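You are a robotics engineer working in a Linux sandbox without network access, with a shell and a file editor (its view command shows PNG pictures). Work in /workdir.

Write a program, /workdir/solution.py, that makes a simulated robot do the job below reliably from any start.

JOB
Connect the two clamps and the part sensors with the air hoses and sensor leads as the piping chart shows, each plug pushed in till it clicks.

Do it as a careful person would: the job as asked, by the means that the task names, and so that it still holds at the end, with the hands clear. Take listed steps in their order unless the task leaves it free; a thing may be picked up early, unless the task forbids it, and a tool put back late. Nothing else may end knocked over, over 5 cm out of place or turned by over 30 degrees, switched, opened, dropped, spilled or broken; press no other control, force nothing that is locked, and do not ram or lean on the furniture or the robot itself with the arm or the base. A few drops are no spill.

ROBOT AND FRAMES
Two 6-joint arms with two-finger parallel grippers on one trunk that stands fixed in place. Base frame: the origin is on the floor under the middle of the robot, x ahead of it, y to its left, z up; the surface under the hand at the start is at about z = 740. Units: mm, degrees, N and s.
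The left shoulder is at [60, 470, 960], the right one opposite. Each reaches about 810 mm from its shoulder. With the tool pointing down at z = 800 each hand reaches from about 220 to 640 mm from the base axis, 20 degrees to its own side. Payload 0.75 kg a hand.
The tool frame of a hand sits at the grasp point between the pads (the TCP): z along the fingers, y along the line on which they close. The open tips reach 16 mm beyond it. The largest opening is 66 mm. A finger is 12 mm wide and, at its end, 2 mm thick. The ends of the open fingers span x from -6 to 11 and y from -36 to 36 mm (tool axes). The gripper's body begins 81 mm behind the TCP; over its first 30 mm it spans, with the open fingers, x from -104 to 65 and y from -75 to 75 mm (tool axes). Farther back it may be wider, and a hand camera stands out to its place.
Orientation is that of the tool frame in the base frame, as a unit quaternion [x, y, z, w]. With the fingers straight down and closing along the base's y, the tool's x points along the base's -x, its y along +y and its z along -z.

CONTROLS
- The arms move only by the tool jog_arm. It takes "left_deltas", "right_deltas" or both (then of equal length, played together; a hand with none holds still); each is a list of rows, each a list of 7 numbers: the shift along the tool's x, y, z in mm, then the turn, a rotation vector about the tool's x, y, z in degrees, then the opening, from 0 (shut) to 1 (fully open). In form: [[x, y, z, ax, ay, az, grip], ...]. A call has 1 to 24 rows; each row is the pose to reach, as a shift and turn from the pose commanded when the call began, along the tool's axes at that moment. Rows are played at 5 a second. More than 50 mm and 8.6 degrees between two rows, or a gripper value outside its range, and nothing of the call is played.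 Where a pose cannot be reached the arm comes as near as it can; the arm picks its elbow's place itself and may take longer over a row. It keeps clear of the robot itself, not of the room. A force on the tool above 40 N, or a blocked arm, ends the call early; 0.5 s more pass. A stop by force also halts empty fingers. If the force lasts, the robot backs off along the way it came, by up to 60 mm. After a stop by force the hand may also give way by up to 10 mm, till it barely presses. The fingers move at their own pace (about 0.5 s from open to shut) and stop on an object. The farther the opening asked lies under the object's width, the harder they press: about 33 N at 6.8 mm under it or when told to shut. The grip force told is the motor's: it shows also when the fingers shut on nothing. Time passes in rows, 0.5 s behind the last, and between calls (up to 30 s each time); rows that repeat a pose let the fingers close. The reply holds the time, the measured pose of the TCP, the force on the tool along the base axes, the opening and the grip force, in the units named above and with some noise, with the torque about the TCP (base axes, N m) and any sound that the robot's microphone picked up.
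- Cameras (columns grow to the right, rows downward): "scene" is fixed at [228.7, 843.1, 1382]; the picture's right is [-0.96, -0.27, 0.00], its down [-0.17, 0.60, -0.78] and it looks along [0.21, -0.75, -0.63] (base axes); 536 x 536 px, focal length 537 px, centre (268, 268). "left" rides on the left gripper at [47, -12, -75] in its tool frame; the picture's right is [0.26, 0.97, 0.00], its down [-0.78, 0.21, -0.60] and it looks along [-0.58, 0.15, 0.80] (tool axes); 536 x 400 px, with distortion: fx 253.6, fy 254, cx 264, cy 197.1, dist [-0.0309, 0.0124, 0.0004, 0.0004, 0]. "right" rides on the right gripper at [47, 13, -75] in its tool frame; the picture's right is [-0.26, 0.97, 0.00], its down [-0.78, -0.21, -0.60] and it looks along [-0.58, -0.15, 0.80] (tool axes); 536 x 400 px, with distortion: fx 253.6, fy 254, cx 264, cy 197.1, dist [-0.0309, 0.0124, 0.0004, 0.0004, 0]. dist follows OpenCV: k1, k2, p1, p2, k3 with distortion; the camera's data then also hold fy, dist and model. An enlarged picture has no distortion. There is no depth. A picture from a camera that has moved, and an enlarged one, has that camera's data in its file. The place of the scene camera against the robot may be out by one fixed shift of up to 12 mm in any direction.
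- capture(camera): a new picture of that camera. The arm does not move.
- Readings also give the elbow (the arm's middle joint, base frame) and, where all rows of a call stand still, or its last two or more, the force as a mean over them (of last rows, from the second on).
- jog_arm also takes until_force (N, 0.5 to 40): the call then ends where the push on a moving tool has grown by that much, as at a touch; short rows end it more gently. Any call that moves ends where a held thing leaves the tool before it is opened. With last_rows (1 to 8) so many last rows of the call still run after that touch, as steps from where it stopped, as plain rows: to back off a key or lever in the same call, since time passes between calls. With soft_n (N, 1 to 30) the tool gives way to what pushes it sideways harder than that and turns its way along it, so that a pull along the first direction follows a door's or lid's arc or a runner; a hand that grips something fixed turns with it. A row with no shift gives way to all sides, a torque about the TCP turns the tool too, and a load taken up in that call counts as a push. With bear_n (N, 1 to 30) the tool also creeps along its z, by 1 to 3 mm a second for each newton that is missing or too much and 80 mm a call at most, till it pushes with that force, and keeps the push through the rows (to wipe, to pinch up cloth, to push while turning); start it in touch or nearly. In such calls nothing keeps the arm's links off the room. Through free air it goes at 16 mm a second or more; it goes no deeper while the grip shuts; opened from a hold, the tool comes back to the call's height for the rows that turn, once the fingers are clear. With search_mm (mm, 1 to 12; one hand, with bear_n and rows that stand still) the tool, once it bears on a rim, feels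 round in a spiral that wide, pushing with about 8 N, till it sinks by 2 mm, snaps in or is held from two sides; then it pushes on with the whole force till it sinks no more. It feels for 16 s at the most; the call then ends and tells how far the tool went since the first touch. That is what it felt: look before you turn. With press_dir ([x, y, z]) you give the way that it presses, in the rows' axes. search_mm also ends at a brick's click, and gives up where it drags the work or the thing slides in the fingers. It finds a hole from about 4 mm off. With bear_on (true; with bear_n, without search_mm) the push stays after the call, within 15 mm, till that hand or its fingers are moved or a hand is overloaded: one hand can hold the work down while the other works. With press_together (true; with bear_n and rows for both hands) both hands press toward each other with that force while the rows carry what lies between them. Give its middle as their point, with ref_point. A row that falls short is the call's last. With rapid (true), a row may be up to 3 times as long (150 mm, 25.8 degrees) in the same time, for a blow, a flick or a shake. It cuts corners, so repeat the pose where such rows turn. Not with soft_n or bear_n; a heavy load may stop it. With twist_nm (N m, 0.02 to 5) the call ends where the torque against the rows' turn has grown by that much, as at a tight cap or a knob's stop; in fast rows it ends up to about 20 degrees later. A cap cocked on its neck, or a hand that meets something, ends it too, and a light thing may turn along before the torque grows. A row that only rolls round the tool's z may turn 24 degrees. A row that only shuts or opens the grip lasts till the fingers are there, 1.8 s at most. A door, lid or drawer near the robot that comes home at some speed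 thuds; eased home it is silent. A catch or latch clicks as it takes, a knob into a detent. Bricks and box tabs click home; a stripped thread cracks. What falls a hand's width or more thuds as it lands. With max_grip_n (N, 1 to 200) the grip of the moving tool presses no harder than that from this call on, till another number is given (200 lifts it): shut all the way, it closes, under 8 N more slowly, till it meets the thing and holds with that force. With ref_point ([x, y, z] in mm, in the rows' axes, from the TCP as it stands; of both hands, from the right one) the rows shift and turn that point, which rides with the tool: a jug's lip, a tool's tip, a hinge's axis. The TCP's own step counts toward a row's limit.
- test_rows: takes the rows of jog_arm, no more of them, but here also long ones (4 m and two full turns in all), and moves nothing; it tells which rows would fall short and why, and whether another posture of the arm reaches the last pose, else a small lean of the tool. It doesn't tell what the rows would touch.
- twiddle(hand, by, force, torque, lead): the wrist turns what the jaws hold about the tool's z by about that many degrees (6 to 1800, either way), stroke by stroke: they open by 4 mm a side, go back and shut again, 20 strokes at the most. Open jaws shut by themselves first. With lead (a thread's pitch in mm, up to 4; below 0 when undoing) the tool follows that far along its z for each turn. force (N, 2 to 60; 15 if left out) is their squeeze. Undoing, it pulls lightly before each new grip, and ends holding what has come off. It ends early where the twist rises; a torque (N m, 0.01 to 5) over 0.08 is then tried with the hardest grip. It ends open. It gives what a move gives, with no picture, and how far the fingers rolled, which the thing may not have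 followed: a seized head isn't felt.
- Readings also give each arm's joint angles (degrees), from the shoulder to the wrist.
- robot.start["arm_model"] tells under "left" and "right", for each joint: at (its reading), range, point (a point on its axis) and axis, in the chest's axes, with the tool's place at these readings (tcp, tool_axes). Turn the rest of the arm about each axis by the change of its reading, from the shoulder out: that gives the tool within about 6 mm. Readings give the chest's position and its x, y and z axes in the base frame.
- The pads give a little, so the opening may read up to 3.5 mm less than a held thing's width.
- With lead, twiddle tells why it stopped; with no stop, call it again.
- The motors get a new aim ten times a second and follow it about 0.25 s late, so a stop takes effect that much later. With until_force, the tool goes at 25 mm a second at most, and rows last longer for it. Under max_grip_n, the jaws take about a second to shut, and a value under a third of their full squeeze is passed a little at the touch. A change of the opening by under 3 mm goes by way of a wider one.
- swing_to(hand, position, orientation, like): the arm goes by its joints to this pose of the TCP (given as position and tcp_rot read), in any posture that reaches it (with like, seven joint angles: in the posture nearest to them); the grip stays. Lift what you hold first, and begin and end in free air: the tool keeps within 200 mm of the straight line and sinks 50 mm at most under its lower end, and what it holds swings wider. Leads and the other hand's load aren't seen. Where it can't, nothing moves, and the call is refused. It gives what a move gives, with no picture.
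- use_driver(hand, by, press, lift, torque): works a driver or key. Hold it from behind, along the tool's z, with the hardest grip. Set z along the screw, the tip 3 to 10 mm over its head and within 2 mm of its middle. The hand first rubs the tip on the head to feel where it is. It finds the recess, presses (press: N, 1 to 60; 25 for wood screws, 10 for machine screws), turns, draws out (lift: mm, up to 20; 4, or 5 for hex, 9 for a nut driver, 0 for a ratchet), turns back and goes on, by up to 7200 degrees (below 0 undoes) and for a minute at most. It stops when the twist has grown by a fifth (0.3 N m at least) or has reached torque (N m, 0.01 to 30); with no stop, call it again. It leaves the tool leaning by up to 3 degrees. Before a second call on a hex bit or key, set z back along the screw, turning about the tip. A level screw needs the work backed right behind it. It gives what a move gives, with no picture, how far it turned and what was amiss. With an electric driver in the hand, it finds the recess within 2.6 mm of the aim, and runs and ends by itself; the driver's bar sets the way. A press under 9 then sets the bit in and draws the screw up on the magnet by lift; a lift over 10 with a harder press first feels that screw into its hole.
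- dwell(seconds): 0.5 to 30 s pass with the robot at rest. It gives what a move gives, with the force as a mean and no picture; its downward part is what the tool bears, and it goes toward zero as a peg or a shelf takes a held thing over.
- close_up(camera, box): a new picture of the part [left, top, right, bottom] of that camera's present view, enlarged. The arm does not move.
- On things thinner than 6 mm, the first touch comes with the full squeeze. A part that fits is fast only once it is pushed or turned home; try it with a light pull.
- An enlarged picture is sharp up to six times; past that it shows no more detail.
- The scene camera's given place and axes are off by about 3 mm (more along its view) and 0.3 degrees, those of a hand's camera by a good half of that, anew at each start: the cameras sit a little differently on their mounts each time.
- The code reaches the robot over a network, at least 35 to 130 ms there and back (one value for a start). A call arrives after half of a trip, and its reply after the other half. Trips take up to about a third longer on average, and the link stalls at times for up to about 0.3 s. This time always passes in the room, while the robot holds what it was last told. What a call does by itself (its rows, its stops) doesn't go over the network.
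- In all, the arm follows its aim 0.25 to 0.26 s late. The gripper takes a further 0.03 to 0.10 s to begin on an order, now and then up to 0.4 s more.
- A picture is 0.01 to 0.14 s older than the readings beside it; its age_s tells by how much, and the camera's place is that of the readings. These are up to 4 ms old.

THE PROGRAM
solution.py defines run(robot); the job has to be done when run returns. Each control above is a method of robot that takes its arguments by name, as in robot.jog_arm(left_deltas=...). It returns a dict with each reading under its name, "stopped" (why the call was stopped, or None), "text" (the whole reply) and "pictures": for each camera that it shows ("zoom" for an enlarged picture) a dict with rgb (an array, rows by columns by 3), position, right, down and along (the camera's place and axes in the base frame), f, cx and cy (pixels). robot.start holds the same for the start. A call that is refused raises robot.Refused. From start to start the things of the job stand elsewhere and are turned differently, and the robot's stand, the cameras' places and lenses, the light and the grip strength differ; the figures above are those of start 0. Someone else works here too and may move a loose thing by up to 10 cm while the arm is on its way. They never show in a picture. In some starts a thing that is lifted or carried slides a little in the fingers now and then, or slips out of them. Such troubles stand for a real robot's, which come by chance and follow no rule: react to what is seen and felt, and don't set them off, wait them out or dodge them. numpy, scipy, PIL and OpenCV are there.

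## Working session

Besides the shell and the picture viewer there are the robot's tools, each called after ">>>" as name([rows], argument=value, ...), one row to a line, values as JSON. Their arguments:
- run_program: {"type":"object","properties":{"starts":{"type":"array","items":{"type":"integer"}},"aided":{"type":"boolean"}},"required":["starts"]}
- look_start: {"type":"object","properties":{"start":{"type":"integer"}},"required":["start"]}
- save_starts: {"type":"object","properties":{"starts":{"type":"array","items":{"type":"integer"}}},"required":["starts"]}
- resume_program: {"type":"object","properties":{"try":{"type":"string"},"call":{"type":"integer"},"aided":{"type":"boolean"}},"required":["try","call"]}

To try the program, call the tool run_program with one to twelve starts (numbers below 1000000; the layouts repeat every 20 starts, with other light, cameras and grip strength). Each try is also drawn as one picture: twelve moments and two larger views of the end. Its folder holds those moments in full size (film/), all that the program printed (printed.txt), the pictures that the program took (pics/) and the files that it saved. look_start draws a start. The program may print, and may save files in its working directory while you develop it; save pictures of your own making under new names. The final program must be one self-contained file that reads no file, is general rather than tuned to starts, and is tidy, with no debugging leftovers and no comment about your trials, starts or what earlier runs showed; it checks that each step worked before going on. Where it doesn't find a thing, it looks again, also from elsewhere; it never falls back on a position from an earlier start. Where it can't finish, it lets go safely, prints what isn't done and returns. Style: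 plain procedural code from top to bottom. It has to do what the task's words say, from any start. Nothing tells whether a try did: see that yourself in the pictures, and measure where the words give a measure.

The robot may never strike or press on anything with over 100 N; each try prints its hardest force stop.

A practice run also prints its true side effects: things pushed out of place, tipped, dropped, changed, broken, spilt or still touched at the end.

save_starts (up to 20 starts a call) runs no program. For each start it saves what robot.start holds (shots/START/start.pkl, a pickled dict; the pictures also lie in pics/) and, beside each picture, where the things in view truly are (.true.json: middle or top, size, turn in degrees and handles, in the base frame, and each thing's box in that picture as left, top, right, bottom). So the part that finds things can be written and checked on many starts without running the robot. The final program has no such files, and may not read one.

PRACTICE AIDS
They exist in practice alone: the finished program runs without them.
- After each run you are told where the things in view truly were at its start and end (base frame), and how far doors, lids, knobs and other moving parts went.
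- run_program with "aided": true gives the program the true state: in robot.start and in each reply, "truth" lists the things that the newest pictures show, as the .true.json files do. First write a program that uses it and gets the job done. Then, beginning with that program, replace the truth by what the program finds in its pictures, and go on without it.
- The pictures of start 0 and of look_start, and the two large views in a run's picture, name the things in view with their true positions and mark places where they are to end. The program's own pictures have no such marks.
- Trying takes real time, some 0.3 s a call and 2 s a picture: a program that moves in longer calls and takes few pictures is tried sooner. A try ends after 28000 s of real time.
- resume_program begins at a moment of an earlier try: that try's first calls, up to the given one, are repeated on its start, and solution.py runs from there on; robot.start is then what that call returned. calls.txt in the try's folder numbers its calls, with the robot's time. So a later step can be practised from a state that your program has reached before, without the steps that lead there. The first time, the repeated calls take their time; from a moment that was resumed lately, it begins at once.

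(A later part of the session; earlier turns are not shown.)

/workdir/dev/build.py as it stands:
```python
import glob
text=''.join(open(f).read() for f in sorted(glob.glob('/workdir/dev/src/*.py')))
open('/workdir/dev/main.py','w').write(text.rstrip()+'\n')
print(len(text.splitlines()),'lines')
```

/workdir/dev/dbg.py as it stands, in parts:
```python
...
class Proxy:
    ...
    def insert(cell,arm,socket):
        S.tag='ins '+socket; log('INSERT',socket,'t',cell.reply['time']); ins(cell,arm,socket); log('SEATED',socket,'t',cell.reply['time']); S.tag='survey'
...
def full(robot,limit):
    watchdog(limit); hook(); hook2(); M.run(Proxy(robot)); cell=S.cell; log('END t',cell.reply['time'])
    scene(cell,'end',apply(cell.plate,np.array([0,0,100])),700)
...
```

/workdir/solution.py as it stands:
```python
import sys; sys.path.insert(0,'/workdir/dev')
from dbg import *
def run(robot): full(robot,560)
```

```bash
cd /workdir; cat dev/src/70_handle.py dev/src/90_run.py
```

```text
# ---------------------------------------------------------------- taking a plug and pushing it in

GRIP_POINT = np.array([3.0, 0.0, 10.0])  # where the fingers hold a plug's body, in the tool's frame
GRIP_BACK = 17.0  # how far that place lies behind the plug's shoulder
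PICK_OPENING, RELEASE_OPENING = 32.0, 27.0
STAND_OFF, HOVER = 45.0, 13.0
HEADINGS = np.arange(-60, 61, 10)
TOO_COSTLY = 30.0


def grip_pose(point, axis, side, lean):
    """The tool holding a plug at that point. It comes from that side, at the angle lean to the plug's axis."""
    cos, sin = np.cos(np.radians(lean))[..., None], np.sin(np.radians(lean))[..., None]
    forth, front = cos * axis - sin * side, sin * axis + cos * side
    rotation = np.stack([front, np.cross(forth, front), forth], -1)
    return pose(rotation, point - rotation @ GRIP_POINT)


def backed_off(tool, distance):
    return shifted(tool, -distance * tool[..., :3, 2])


def posture_cost(q, room):
    """Grows near the joints' limits and near a straight wrist."""
    return (np.where(room < 1.5, 1e3, np.maximum(0, 12 - room) / 8) + np.maximum(0, 0.5 - np.abs(q[..., 4])) * 6)


def nearness_cost(gap):
    return np.maximum(0, 8 - gap) * 0.15 + np.maximum(0, 2 - gap) * 1.5


def seat_options(cell, arm, point, axis, socket):
    """Tool poses that seat a plug held so, one for each heading and bend of the wrist: pose, posture and cost."""
    forth = unit(Z - axis * axis[2])
    upright = grip_pose(np.zeros(3), -Z, -turn((np.radians(HEADINGS) + cell.place[3])[:, None] * Z) @ X, np.array(90.0))
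    tools = shifted(upright, socket_point(cell, socket) - upright[:, :3, 3]) @ inverse(
        pose(np.stack([axis, np.cross(forth, axis), forth], 1), point))
    cost = nearness_cost(clearance(cell, tools, RELEASE_OPENING)) + (HEADINGS / 30) ** 2
    options = []
    for branch in (1, -1):
        q, room = backward(arm, np.array([tools, shifted(tools, 30 * Z)]), branch)
        options.append((tools, q[0], cost + posture_cost(q, room).max(0)))
    return [np.concatenate(column) for column in zip(*options)]


def plan_grip(cell, plug, socket, only=None):
    """The best way to take a plug so that it can be seated in that socket: arm, lean, side, posture and cost."""
    upper, level = across(plug.axis)
    rolls = np.radians(np.r_[-30:31:6, 45:316:15])
    sides = np.cos(rolls)[:, None] * upper + np.sin(rolls)[:, None] * level
    best = SimpleNamespace(cost=np.inf)
    for lean in (50.0, 56.0, 62.0, 68.0, 73.0):
        tools = grip_pose(plug.point - GRIP_BACK * plug.axis, plug.axis, sides, np.array(lean))
        both = np.array([tools, backed_off(tools, STAND_OFF)])
        gap = np.minimum(clearance(cell, tools, PICK_OPENING), clearance(cell, both[1], FULL_OPENING) - 5)
        cost = nearness_cost(gap) + abs(lean - 58) / 25
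        cost += 12 * tools[:, 2, 1] ** 2 + 4 * np.maximum(0, tools[:, 2, 2] + 0.5)
        axis = np.array([np.sin(np.radians(lean)), 0, np.cos(np.radians(lean))])
        for arm in [only] if only else cell.arms.values():
            _, seat_q, seat_cost = seat_options(cell, arm, GRIP_POINT + GRIP_BACK * axis, axis, socket)
            for branch in (1, -1):
                q, room = backward(arm, both, branch)
                total = cost + posture_cost(q, room).max(0) + (1.5 if only else 0.1) * joint_travel(arm.true_q, q[1])
                total += (seat_cost + 0.4 * joint_travel(q[0][:, None], seat_q)).min(1)
                at = total.argmin()
                if total[at] < best.cost:
                    best = SimpleNamespace(cost=total[at], arm=arm, lean=lean, side=sides[at], q=q[1, at], tool=tools[at])
    return best


def socket_view(cell, arm):
    middle = 264 + SIDES[arm.name] * 8
    return take_view(cell, arm, [middle - 120, 0, middle + 120, 177])


def approach(cell, plug, grip, socket):
    """Brings the open hand up to a plug and looks at it from there. Gives the grip, the plug's pose and the picture."""
    arm = grip.arm
    make_way(cell, arm)
    arm.opening = FULL_OPENING
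    travel(cell, arm, grip.q)
    for _ in range(3):
        view = close_view(cell, arm, plug.point - 10 * plug.axis, 90)
        frame = see_plug(view, plug)
        if frame is None:
            raise Trouble(f"the {plug.colour} plug does not show where it was seen")
        if length(frame[:3, 3] - plug.point) < 14 and frame[:3, 2] @ plug.axis > np.cos(np.radians(14)):
            break
        plug = new_plug(plug.colour, frame[:3, 3], frame[:3, 2], plug.score)
        grip = plan_grip(cell, plug, socket, arm)
        if grip.cost > TOO_COSTLY:
            raise Trouble(f"the {plug.colour} plug is out of reach")
        if np.abs(grip.q - arm.true_q).max() < 0.6:
            drive(cell, arm, [grip.q], 20)
        else:
            travel(cell, arm, grip.q)
    return grip, frame, view


def take(cell, plug, grip, socket):
    """Picks a plug up and checks how it sits in the fingers."""
    grip, frame, view = approach(cell, plug, grip, socket)
    arm, axis = grip.arm, frame[:3, 2]
    tool = grip_pose(apply(frame, -GRIP_BACK * Z), axis, unit(grip.side - axis * (grip.side @ axis)), np.array(grip.lean))
    tool = shifted(tool, max(0.0, cell.place[2] + 5 - apply(tool, GRIP_POINT)[2]) * Z)
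    arm.opening = float(np.clip(2 * room_beside(view, frame, tool[:3, 1]) - 8, 23, PICK_OPENING))
    nudge(cell, arm, backed_off(tool, 18))
    nudge(cell, arm, tool, 8, False)
    held = SimpleNamespace(colour=plug.colour, frame=inverse(arm.tool) @ frame, share=1.0, source=arm.true_q)
    held.frame[1, 3] = 0
    set_opening(cell, arm, 0.0)
    if not 12.5 < arm.width < 19.5:
        raise Trouble(f"the fingers closed to {arm.width} mm, not on the plug alone")
    arm.held = held
    nudge(cell, arm, shifted(arm.tool, 40 * Z), 15)
    if not see_held(socket_view(cell, arm), held):
        raise Trouble("the plug does not show in the fingers")
    return arm


def ferry(cell, arm, goal):
    """Postures that take a held plug over to the goal, as low as is safe, for its line is short."""
    for height in (850, 875, 900, 930):
        up, over = raised(arm, arm.true_q, height), raised(arm, goal, height)
        if clearance(cell, forward(arm, joint_path(arm, up, over, 20)), 16).min() > 12:
            break
    return [up, over, goal]


def in_front(cell, arm, q, rise, depth):
    """The posture that has the tool higher by so much, and drawn back till it is so far in front of the plate's middle."""
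    tool = forward(arm, q)
    back = max(0.0, apply(inverse(cell.plate), tool[:3, 3])[0] + depth)
    return polish(arm, q, shifted(tool, rise * Z - back * cell.plate[:3, 0]))


def carry(cell, arm, socket):
    """Lifts the plug, turns it upright and brings it to its socket from the front."""
    held = arm.held
    tools, q, cost = seat_options(cell, arm, held.frame[:3, 3], held.frame[:3, 2], socket)
    at = (cost + 0.4 * joint_travel(arm.true_q, q)).argmin()
    if cost[at] > TOO_COSTLY:
        raise Trouble("the socket is out of reach for this hold")
    hover = polish(arm, q[at], shifted(tools[at], (STEM[held.colour] + HOVER) * Z))
    drive(cell, arm, ferry(cell, arm, in_front(cell, arm, hover, 25, 113)) + [hover], 22)


def tip_of(arm):
    return apply(arm.tool @ arm.held.frame, STEM[arm.held.colour] * Z)


def tip_offset(arm):
    """The way from the held plug's tip to the middle of the socket's mouth: to the side, and how deep the tip is in."""
    offset = arm.held.mouth - tip_of(arm)
    return offset[:2], offset[2]


def upright(arm, height):
    """The tool pose nearest to the present one that has the plug upright with its tip so high over the socket."""
    held = arm.held
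    axis = (arm.tool @ held.frame)[:3, 2]
    rotation = turn(unit(np.cross(axis, -Z)) * np.arccos(np.clip(-axis[2], -1, 1))) @ arm.tool[:3, :3]
    return pose(rotation, held.mouth + height * Z - rotation @ apply(held.frame, STEM[held.colour] * Z))


def inch(cell, arm, height):
    """Brings the plug upright over the socket. Turning a joint back is inexact, so it is avoided if that will do."""
    _, points, axes = chain(arm, arm.true_q)
    tip, axis = tip_of(arm), (arm.tool @ arm.held.frame)[:3, 2]
    sweeps = np.cross(axes, tip - points)
    weights = np.array([1, 1, 0.5, 18, 18, 6])
    rates, miss = np.c_[sweeps, axes] * weights, np.r_[arm.held.mouth + height * Z - tip, np.cross(axis, -Z)] * weights
    offers = []
    for used in np.ndindex((2,) * 6):
        active = rates * np.array(used)[:, None]
        change = np.linalg.solve(active @ active.T + 30 * np.eye(6), active @ miss)
        doubt = length(sweeps) * used * np.where(change * arm.sides > 0, 0.0004, 0.0015)
        offers.append((((miss - change @ rates) ** 2).sum() + (doubt ** 2).sum(), change))
    change = min(offers, key=lambda offer: offer[0])[1]
    follow(cell, arm, (arm.q + change)[None], 100, tip_offset(arm)[1] < -1)


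def bear(cell, arm, depth, force):
    """Takes the plug along the socket's axis towards that depth. The soft joints are led on so as to add the force."""
    change = polish(arm, arm.true_q, upright(arm, -depth)) - arm.true_q
    _, points, axes = chain(arm, arm.true_q)
    middle, half = slack(arm, arm.q)
    lead = middle + half * np.clip(change / 0.002, -1, 1) + GIVE * (np.cross(axes, tip_of(arm) - points) @ force)
    order = arm.q + change + lead
    play(cell, arm, np.linspace(known_order(cell, arm), order, 4)[[1, 2, 3, 3]])


def ease_off(cell, arm):
    play(cell, arm, np.linspace(known_order(cell, arm), arm.q + slack(arm, arm.q)[0], 4)[1:])


def look_at_socket(cell, arm, socket, span):
    """Measures the held plug and the socket's mouth in one picture; tells whether both show."""
    view = socket_view(cell, arm)
    shows = see_held(view, arm.held)
    mouth = see_socket(cell, view, socket, arm.held.mouth, span, arm.held)
    if mouth is not None:
        arm.held.mouth = mouth
    return shows and mouth is not None


def enter(cell, arm, socket):
    """Sets the plug's tip into the socket by sight, sliding it over the rim if it lands there; tells if it went in."""
    shows = look_at_socket(cell, arm, socket, 8)
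    if arm.held.frame[2, 2] < np.cos(np.radians(82)):
        raise Trouble("the plug has turned too far in the fingers")
    nudge(cell, arm, upright(arm, 8), 8)
    inch(cell, arm, 5)
    look_at_socket(cell, arm, socket, 4 if shows else 8)
    for height in (3, 2, 1.5, 1.5):
        inch(cell, arm, height)
        aside, depth = tip_offset(arm)
        if depth > -0.3 or depth > -3 and length(aside) < 0.7:
            break
    for slide in (0, 1.5, 3, 3):
        bear(cell, arm, 5, np.r_[slide * unit(tip_offset(arm)[0]), -1.5])
        if tip_offset(arm)[1] > 2.5:
            return True
        if not slide:
            look_at_socket(cell, arm, socket, 3)
    return False


def push_home(cell, arm):
    """Pushes the plug in, harder step by step and steering against any drift, till it clicks; tells whether it did."""
    sideways, cell.sounds = np.zeros(2), ""
    for force in (4, 10, 15, 20, 24, 28):
        aside, depth = tip_offset(arm)
        sideways = np.clip(sideways + 0.8 * aside, -6, 6)
        bear(cell, arm, max(STEM[arm.held.colour] - 4, depth) + 3, np.r_[sideways, -force])
        if "snap" in cell.sounds or force > 4 and tip_offset(arm)[1] < 3.5:
            break
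    return "snap" in cell.sounds


def insert(cell, arm, socket):
    """Gets the held plug from above the socket into it."""
    arm.held.mouth = socket_point(cell, socket)
    for _ in range(4):
        clicked = enter(cell, arm, socket) and push_home(cell, arm)
        ease_off(cell, arm)
        if clicked:
            return
        nudge(cell, arm, shifted(arm.tool, (tip_offset(arm)[1] + HOVER + 2) * Z), 8, False)
    raise Trouble("the plug does not click in")


def over_plate(cell, arm):
    x, y, z = apply(inverse(cell.plate), arm.tool[:3, 3])
    return abs(x) < 85 and abs(y) < 310 and z > 55


def let_go(cell, arm):
    """Opens the fingers and backs out; from the plate, to the front."""
    arm.held = None
    set_opening(cell, arm, max(RELEASE_OPENING, arm.width + 6) if arm.width < 50 else FULL_OPENING)
    back = polish(arm, arm.true_q, backed_off(arm.tool, 45))
    drive(cell, arm, [back, in_front(cell, arm, back, 15, 125)] if over_plate(cell, arm) else [back], 20)


def put_back(cell, arm):
    """Lays a held plug down where it was taken."""
    if arm.held is not None and arm.width > 8:
        source = raised(arm, arm.held.source, forward(arm, arm.held.source)[2, 3] + 6)
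        if length(arm.tool[:3, 3] - forward(arm, source)[:3, 3]) > 60:
            if over_plate(cell, arm):
                drive(cell, arm, [in_front(cell, arm, arm.true_q, *way) for way in ((20, -100), (35, 113))], 22)
            drive(cell, arm, ferry(cell, arm, raised(arm, source, forward(arm, source)[2, 3] + 25)), 22)
        drive(cell, arm, [source], 12, False)


# ---------------------------------------------------------------- the job

def table_points(cell, side, near, far):
    """Places on the table in front of the plate, between two distances from its middle towards that side."""
    points = apply(cell.plate, np.mgrid[-380:-79:30, near:far + 1:30, 8:9].reshape(3, -1).T * [1, SIDES[side], 1])
    return points[points[:, 0] > 215]


def reach_points(cell, socket, heading, spread):
    """Where a line that has one end in the socket may arch and come down, so many degrees about a heading."""
    course = np.array([(0, 95), (50, 150), (110, 145), (170, 100), (200, 40), (240, 20), (270, 8), (310, 8)])
    spokes = turn((heading + np.radians(np.linspace(-spread, spread, spread // 6 + 1)))[:, None] * Z) @ X
    foot = socket_point(cell, socket) - SOCKET_TOP * Z
    points = (foot + course[:, None, :1] * spokes + course[:, None, 1:] * Z).reshape(-1, 3)
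    return points[points[:, 0] > 200]


def drawback(plug, failed):
    """Grows where a plug shows badly, and where taking one has failed before."""
    return 5 * max(0.0, 0.7 - plug.score) + 3 * sum(length(plug.point - point) < 30 for point in failed)


def far_end(cell, plug, socket):
    """About how the other plug of a loose line will lie once this one is in the socket."""
    way = ((plug.mate.point if plug.mate else 2 * plug.middle - plug.point) - socket_point(cell, socket)) * [1, 1, 0]
    point = socket_point(cell, socket) + unit(way) * np.clip(length(way), 170, 278) + (9 - SOCKET_TOP) * Z
    return new_plug(plug.colour, point, unit(unit(way) - 0.2 * Z), 1.0)


def line_offers(cell, views, line, failed):
    """Ways to begin a loose line. Best is one on this side whose other plug will come to lie clear and in reach."""
    side, colour, device, block = line
    loose, seated = find_lines(cell, views, colour)
    offers = []
    for plug in loose:
        if plug.mate.socket is None if plug.mate else plug.score > 0.45 and plug.course > 8 + 3 * bool(seated):
            middle = apply(inverse(cell.plate), plug.middle)
            for extra, socket, other in ((0, device, block), (1, block, device)):
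                rest = far_end(cell, plug, socket)
                cost = extra + drawback(plug, failed) + 15 * (middle[1] * SIDES[side] < 0) + 0.5 * (plug.mate is None)
                cost += np.interp(free_space(cell, rest.point + 15 * Z), (0, 25, 60), (5, 2.5, 0))
                cost += np.interp(length((rest.point - socket_point(cell, socket))[:2]), (170, 220), (1.5, 0))
                if cost + 1 < min([offer.cost for offer in offers], default=np.inf):
                    grip = plan_grip(cell, plug, socket)
                    cost += grip.cost + min(plan_grip(cell, rest, other).cost - 2, 12)
                    offers.append(SimpleNamespace(cost=cost, plug=plug, grip=grip, socket=socket, rest=rest.point))
    return offers


def end_offers(cell, views, line, failed):
    """The way to finish a line that has one plug in, if its other plug shows."""
    socket, other = sorted(line[2:], key=lambda name: name in cell.seated)
    for plug in find_lines(cell, views, line[1])[0]:
        if plug.mate and plug.mate.socket == other and plug.score > 0.35:
            grip = plan_grip(cell, plug, socket)
            if grip.cost > TOO_COSTLY and plug.sure:
                raise Trouble(f"the free end of the line at {other} is out of reach")
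            return [SimpleNamespace(cost=0, plug=plug, grip=grip, socket=socket, rest=None)]
    return []


def seek(cell, line, failed):
    """Looks at one region after another till it sees for sure a good way to go on with a line."""
    side, begun = line[0], [socket for socket in line[2:] if socket in cell.seated]
    if begun:
        way = cell.rests[begun[0]] - socket_point(cell, begun[0])
        heading, find_offers = np.arctan2(way[1], way[0]), end_offers
        regions = [(reach_points(cell, begun[0], heading + np.radians(swerve), spread), count, 1) for swerve, spread, count
                   in ((0, 18, 2), (0, 42, 1), (-45, 42, 2), (45, 42, 2), (0, 180, 2))]
    else:
        find_offers = line_offers
        regions = [(table_points(cell, side, near, far), count, bearable) for near, far, count, bearable
                   in ((-30, 510, 3, 6), (-30, 510, 1, 12), (-150, 450, 1, 16), (-510, 0, 3, TOO_COSTLY))]
    views = []
    for points, count, bearable in regions:
        for looked_closer in (False, True):
            survey(cell, points, count, views)
            best = min(find_offers(cell, views, line, failed), key=lambda offer: offer.cost, default=None)
            if best is None or best.cost > bearable:
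                break
            if best.plug.sure or looked_closer:
                return best
            points, count = best.plug.point + np.mgrid[-30:31:30, -30:31:30, :1].reshape(3, -1).T, 1
    raise Trouble("no plug for it shows within reach")


def recover(cell):
    """Lays down whatever the working hand holds and gets it clear."""
    for step in (put_back, let_go):
        try:
            if cell.last.held is not None or cell.last.tool[2, 3] < 900:
                step(cell, cell.last)
        except Trouble as trouble:
            print(trouble)


def connect(cell, line):
    """Plugs both ends of one line of the chart in, trying several times."""
    failed = []
    for _ in range(5):
        try:
            for _ in set(line[2:]) - set(cell.seated):
                offer = seek(cell, line, failed)
                failed.append(offer.plug.point)
                arm = take(cell, offer.plug, offer.grip, offer.socket)
                carry(cell, arm, offer.socket)
                insert(cell, arm, offer.socket)
                cell.seated.append(offer.socket)
                cell.rests[offer.socket] = offer.rest
                let_go(cell, arm)
        except Trouble as trouble:
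            print(f"{line[2]} to {line[3]}: {trouble}")
            recover(cell)


def new_cell(robot):
    start = robot.start
    cell = SimpleNamespace(robot=robot, arms={name: new_arm(start, name) for name in SIDES}, seated=[], last=None,
                           sightings={name: [] for name in SIDES}, place=np.array([540, 0, TABLE, 0.0]), rests={},
                           sounds="", random=np.random.default_rng(0))
    cell.plate = plate_pose(cell.place)
    take_reply(cell, start)
    for name, arm in cell.arms.items():
        picture = start["pictures"][name]
        axes = Rotation.from_matrix(np.array([picture["right"], picture["down"], picture["along"]]).T).as_matrix()
        arm.mount = inverse(forward(arm, arm.q)) @ pose(axes, picture["position"])
        arm.focal, arm.centre = picture["f"], np.array([picture["cx"], picture["cy"]])
    return cell


def run(robot):
    cell = new_cell(robot)
    try:
        for arm in cell.arms.values():
            learn_arm(cell, arm)
        for line in CHART:
            connect(cell, line)
        for arm in cell.arms.values():
            park(cell, arm)
    except Trouble as trouble:
        print(trouble)
    missing = [name for name in SOCKETS if name not in cell.seated]
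    print("Not plugged in: " + ", ".join(missing) if missing else "All eight lines are connected.")
```

```bash
cd /workdir; cat dev/dbg.py tmp/ed.py tmp/t2.py; python3 dev/build.py; timeout 500 python3 tmp/t2.py 0 2>&1 | tail -20
```

```text
"""dev helpers: logging wrappers"""
import sys,os,pickle,time,threading,copy
import numpy as np
import main as M
from main import *
np.set_printoptions(suppress=True,precision=1,linewidth=200)
def watchdog(sec):
    def f():
        print('WATCHDOG'); sys.stdout.flush(); os._exit(3)
    t=threading.Timer(sec,f); t.daemon=True; t.start()
S=SimpleNamespace(n=0,calls=0,truth=None,log=None,tag='',t0=time.time())
def log(*a):
    if S.log is None: S.log=open('log.txt','w')
    print(f'[c{S.calls} v{S.n} {time.time()-S.t0:.0f}s]',*a,file=S.log); S.log.flush()
class Proxy:
    def __init__(s,robot): s._r=robot; s.start=robot.start; s.Refused=robot.Refused
    def __getattr__(s,name):
        f=getattr(s._r,name)
        def g(**kw):
            S.calls+=1; r=f(**kw)
            if r.get('truth'): S.truth=r['truth']['things'] if isinstance(r['truth'],dict) else r['truth']
            if r.get('stopped') or r.get('heard'): log('  reply',name,r.get('stopped'),'| heard',r.get('heard'),[v for k,v in r.items() if 'went since' in k])
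            return r
        return g
def strip(view):
    d={k:v for k,v in vars(view).items() if k in('q','mount','focal','centre','bend','pose','rims','name','truth','tag','tool','plate','seated','plug')}
    d['rgb']=view.rgb.astype(np.uint8); d['armname']=view.arm.name; d['gains']=view.arm.gains; d['errors']=view.arm.errors.copy()
    d['free']=np.packbits(view.free>0.5)
    return d
def save(view): pickle.dump(strip(view),open(f'v{view.name:03d}.pkl','wb'))
def load(f):
    d=pickle.load(open(f,'rb')); v=SimpleNamespace(**d); v.rgb=v.rgb.astype(np.float32)
    v.free=np.unpackbits(v.free)[:v.rgb.shape[0]*v.rgb.shape[1]].reshape(v.rgb.shape[:2]).astype(np.float32)
    v.arm=SimpleNamespace(name=v.armname,gains=v.gains,errors=v.errors,calibrated=True)
    return v
def hook():
    tv,sp,dr=M.take_view,M.sight_plate,M.drive
    def take_view(cell,arm,box=None):
        S.truth=None; v=tv(cell,arm,box); S.n+=1; v.name=S.n; v.truth=S.truth; v.tag=S.tag; v.tool=arm.tool.copy(); v.plate=cell.plate.copy(); v.seated=list(cell.seated); save(v); return v
    def sight_plate(cell,view):
        old=view.pose.copy(); t=time.process_time(); ok=sp(cell,view); d=twist(inverse(old)@view.pose); view.plate=cell.plate.copy()
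        log('  sight',view.arm.name,'rims',view.rims,ok,'moved',np.degrees(d[:3]).round(2).tolist(),d[3:].round(1).tolist(),f'{time.process_time()-t:.1f}s'); save(view); return ok
    def drive(cell,arm,postures,pace=40.0,free=True):
        a=arm.tool[:3,3].copy(); dr(cell,arm,postures,pace,free); g=forward(arm,postures[-1])
        log('  drive',arm.name,g[:3,3].round().tolist(),'len',round(length(g[:3,3]-a)),'err',(arm.tool[:3,3]-g[:3,3]).round(1).tolist(),'dq',np.degrees(arm.true_q-postures[-1]).round(2).tolist(),'q',np.degrees(arm.true_q).round().tolist(),'F',cell.reply[arm.name+'_wrist_force'])
    jg,ic,sh,ss,be=M.command,M.inch,M.see_held,M.see_socket,M.bear; S.jogs=open('jogs.pkl','wb')
    def command(cell,arm,order,control,**o):
        try: jg(cell,arm,order,control,**o)
        finally:
            r=cell.reply; pickle.dump((S.calls,arm.name,arm.q,arm.order,r[arm.name+'_wrist_force'],r[arm.name+'_moment'],r['time'],S.tag,(arm.bias,arm.play)),S.jogs); S.jogs.flush()
            if 'like' in o: log('  swing',arm.name,np.degrees(order).round().tolist(),'dq',np.degrees(arm.q-order).round(1).tolist())
    def tipinfo(cell,arm): return ('tip',(tip_of(arm)-arm.held.mouth).round(1).tolist(),'tilt',np.degrees((arm.tool@arm.held.frame)[:2,2]).round(1).tolist(),'F',cell.reply[arm.name+'_wrist_force'])
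    def inch(cell,arm,h): ic(cell,arm,h); log('   inch',h,*tipinfo(cell,arm))
    def bear(cell,arm,d,f): be(cell,arm,d,f); log('   bear',round(d,1),f.round(1).tolist(),*tipinfo(cell,arm))
    M.bear=bear
    def see_held(view,held):
        ok=sh(view,held); a=held.frame[:3,2]; log('  held',round(held.share,2),apply(held.frame,STEM[held.colour]*Z),np.degrees([np.arctan2(a[0],a[2]),a[1]]),'w',view.arm.width); return ok
    def see_socket(cell,view,name,guess,span,held):
        m=ss(cell,view,name,guess,span,held); log('  socket',round(view.share,2),None if m is None else (m-socket_point(cell,name),'TIP',tip_of(view.arm)-m))
        if m is not None: S.mouth=m
        return m
    S.mouth=np.zeros(3)
    M.take_view,M.sight_plate,M.drive,M.command,M.inch,M.see_held,M.see_socket=take_view,sight_plate,drive,command,inch,see_held,see_socket
def hook2():
    """logs for the whole pipeline"""
    fl,pg,tk,ca,ins,lg,rec,sp,rb,pr=M.find_lines,M.plan_grip,M.take,M.carry,M.insert,M.let_go,M.recover,M.see_plug,M.room_beside,None
    def loc(cell,p): return apply(inverse(cell.plate),p).round().astype(int).tolist()
    def find_lines(cell,views,colour):
        t=time.process_time(); loose,seated=fl(cell,views,colour); ends=loose+seated; ix=lambda e:[id(x) for x in ends].index(id(e))
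        log('LINES',colour,[v.name for v in views],f'{time.process_time()-t:.1f}s')
        for k,p in enumerate(ends): log('    ',k,p.socket or '',round(p.score,2),'S' if p.sure else '-',loc(cell,p.point),p.axis.round(2).tolist(),'tr',round(p.course,1),*(() if p.mate is None else ('mate',ix(p.mate),round(join(p,p.mate),1))),*[(ix(o),round(w,1)) for o in ends if o is not p and o is not p.mate for w in [join(p,o)] if w>0])
        return loose,seated
    def take(cell,plug,grip,socket):
        log('TAKE',socket,loc(cell,plug.point),plug.axis.round(2).tolist(),'cost',round(grip.cost,1),grip.arm.name,grip.lean,grip.side.round(2).tolist(),'t',cell.reply['time']); S.tag='take '+socket; dump_state(cell); scene(cell,'take',apply(cell.plate,np.array([-80,0.6*loc(cell,plug.point)[1],50])),700)
        arm=tk(cell,plug,grip,socket); pickle.dump(arm.held,open(f'held{S.calls:04d}.pkl','wb')); return arm
    def see_plug(view,plug):
        t=time.process_time(); f=sp(view,plug); view.plug=(plug.colour,plug.point,plug.axis); save(view)
        log('  near',None if f is None else (f[:3,3]-plug.point,round(np.degrees(np.arccos(min(1,f[:3,2]@plug.axis))))),f'{time.process_time()-t:.1f}s'); return f
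    def room_beside(*a): r=rb(*a); log('  room',r); return r
    def insert(cell,arm,socket):
        S.tag='ins '+socket; log('INSERT',socket,'t',cell.reply['time']); ins(cell,arm,socket); log('SEATED',socket,'t',cell.reply['time']); S.tag='survey'
    def recover(cell):
        log('TROUBLE',repr(sys.exc_info()[1])); scene(cell,'trouble',cell.last.tool[:3,3]*[1,1,0]+[0,0,800],600); S.tag='recover'; rec(cell); S.tag='survey'
    M.find_lines,M.take,M.see_plug,M.room_beside,M.insert,M.recover=find_lines,take,see_plug,room_beside,insert,recover
    nc=M.new_cell
    def new_cell(robot): S.cell=nc(robot); return S.cell
    M.new_cell=new_cell
def full(robot,limit):
    watchdog(limit); hook(); hook2(); M.run(Proxy(robot)); cell=S.cell; log('END t',cell.reply['time'])
    scene(cell,'end',apply(cell.plate,np.array([0,0,100])),700)
def truth_lines(t):
    """[(colour,[plug,plug])], plug: point (shoulder), axis"""
    out=[]; t=t or []
    for k,x in enumerate(t):
        if 'corners' in x and 'plug' not in x['name'] and x['name'].split()[0] in STEM:
            c=x['name'].split()[0]; ps=[]
            for y in t[k+1:k+3]:
                if 'plug' not in y['name']: break
                ce=np.array(y['centre'],float); co=np.array(x['corners'],float); half=y['size'][2]/2
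                d=length(co-ce); e=co[np.abs(d-(half-2)).argmin()]; a=unit(ce-e)
                if np.abs(d-(half-2)).min()>5: continue
                ct=np.cos(np.radians(y['tilt'])); 
                if abs(ct)<0.9: a=np.r_[unit(a[:2])*np.sqrt(1-ct*ct),-ct]
                ps.append(SimpleNamespace(colour=c,axis=a,point=ce+a*(half-STEM[c]),centre=ce,tilt=y['tilt']))
            out.append((c,ps))
    return out
def scene(cell,name,around=None,size=None):
    p0=cell.robot.start['pictures']['scene']
    if around is None: r=cell.robot.capture(camera='scene'); p=r['pictures']['scene']
    else:
        d=np.array(around)-p0['position']; z=d@p0['along']; u=p0['cx']+p0['f']*(d@p0['right'])/z; v=p0['cy']+p0['f']*(d@p0['down'])/z; h=min(267,p0['f']*size/2/z)
        u=np.clip(u,h,536-h); v=np.clip(v,h,536-h)
        r=cell.robot.close_up(camera='scene',box=[float(u-h),float(v-h),float(u+h),float(v+h)]); p=r['pictures']['zoom']
    cv2.imwrite(f's{S.calls:04d}_{name}.png',p['rgb'][:,:,::-1])
def dump_state(cell):
    pickle.dump((cell.sightings,cell.place,{n:(a.errors,a.gains) for n,a in cell.arms.items()},cell.seated,cell.rests),open(f'state{S.calls:04d}.pkl','wb'))
def load_state(cell,f):
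    cell.sightings,cell.place,d,cell.seated,cell.rests=pickle.load(open(f,'rb')); cell.plate=plate_pose(cell.place)
    for n,a in cell.arms.items(): a.errors,a.gains=d[n]; a.calibrated=True
    take_reply(cell,cell.reply)
def jogs(run):
    f=open(f'/workdir/runs/{run}/jogs.pkl','rb'); out=[]
    while True:
        try: out.append(pickle.load(f))
        except EOFError: return out
def resume(robot,run,call):
    import glob
    st=pickle.load(open(f'/workdir/shots/{int(run.split("start")[1])%20}/start.pkl','rb')); now=robot.start
    P=Proxy(robot); P.start=st; cell=M.new_cell(P); cell.reply={**st,**now}
    last=lambda pat:[f for f in sorted(glob.glob(f'/workdir/runs/{run}/{pat}*.pkl')) if int(f[-8:-4])<=call][-1]
    load_state(cell,last('state'))
    for c,name,q,aq,F,Mo,t,tag,lags in jogs(run):
        if c<=call: a=cell.arms[name]; a.order=aq; a.bias,a.play=lags; arm=a
    for a in cell.arms.values(): a.opening=0.0 if a.width<20 else FULL_OPENING
    try: held=pickle.load(open(last('held'),'rb'))
    except IndexError: held=None
    return cell,arm,held
def sub(f,a,b,n=1):
    s=open(f).read(); assert s.count(a)>=1,(f,a); open(f,'w').write(s.replace(a,b) if n==0 else s.replace(a,b,n))
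def between(f,a,b,new):
    s=open(f).read(); i=s.index(a); j=s.index(b,i) if b else len(s); open(f,'w').write(s[:i]+new+s[j:])
HD,A,V,PL,T,SH,P,H,R=['/workdir/dev/src/'+n+'.py' for n in('10_head','20_arm','30_view','40_plate','50_travel','55_shapes','60_plugs','70_handle','90_run')]
D='/workdir/dev/dbg.py'
import sys,os; sys.path.insert(0,'/workdir/dev'); sys.path.insert(0,'/workdir')
os.makedirs('/workdir/tmp/dry',exist_ok=True); os.chdir('/workdir/tmp/dry')
from dbg import *
import fake, json
n=int(sys.argv[1])
def sp(cell,view): view.rims=100; cell.sightings[view.arm.name].append(0); cell.place=np.array([508,2,740,-0.02]); cell.plate=plate_pose(cell.place); return True
M.sight_plate=sp
oc=fake.Fake.capture
def cap(s,camera): return oc(s,camera) if camera!='scene' else dict(pictures=dict(scene=s.start['pictures']['scene'],zoom=s.start['pictures']['scene']))
fake.Fake.capture=cap
rng=np.random.default_rng(0)
fp=M.find_plugs
def find_plugs(cell,views,c):
    fp(cell,views[:1],c); s=1 if len(cell.seated)%4<2 else -1
    return [new_plug(c,np.array([340,40*s,748.]),-s*Y,0.8),new_plug(c,np.array([340,420*s,748.]),s*Y,0.8)][:2-len(cell.seated)%2]
M.find_plugs=find_plugs; M.join=lambda a,b:20
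import dbg; dbg.join=M.join
osp=M.see_plug
M.see_plug=lambda v,p:(osp(v,p),plug_frame(p.point,p.axis))[1]
M.see_held=lambda v,h:rng.random()>0.15
M.see_socket=lambda cell,v,n,g,s,h:(setattr(v,"share",1),g)[1]
oj=fake.Fake.jog_arm
def ja(s,**k):
    r=oj(s,**k)
    if rng.random()>0.7: r['heard']='snap'
    return r
fake.Fake.jog_arm=ja
orr=fake.Fake.reply
def reply(s): r=orr(s); r['left_opening']=r['right_opening']=16.; return r
fake.Fake.reply=reply
M.CHART[:]=M.CHART[:2]
import solution
f=fake.Fake(n); solution.run(f); print('rows',f.rows)
1544 lines
Not plugged in: 1, 2, 3, 4, A, D, left SHUT, left OPEN, left ARM, right SHUT, right OPEN, right ARM
rows 893
```

```bash
cd /workdir; cat > solution.py <<'E'
import sys; sys.path.insert(0,'/workdir/dev')
from dbg import *
def run(robot): full(robot,2700)
E
df -h . | tail -1; du -sh runs
```

```text
/dev/vda        252G  3.4G   78G   5% /
1.8G	runs
```

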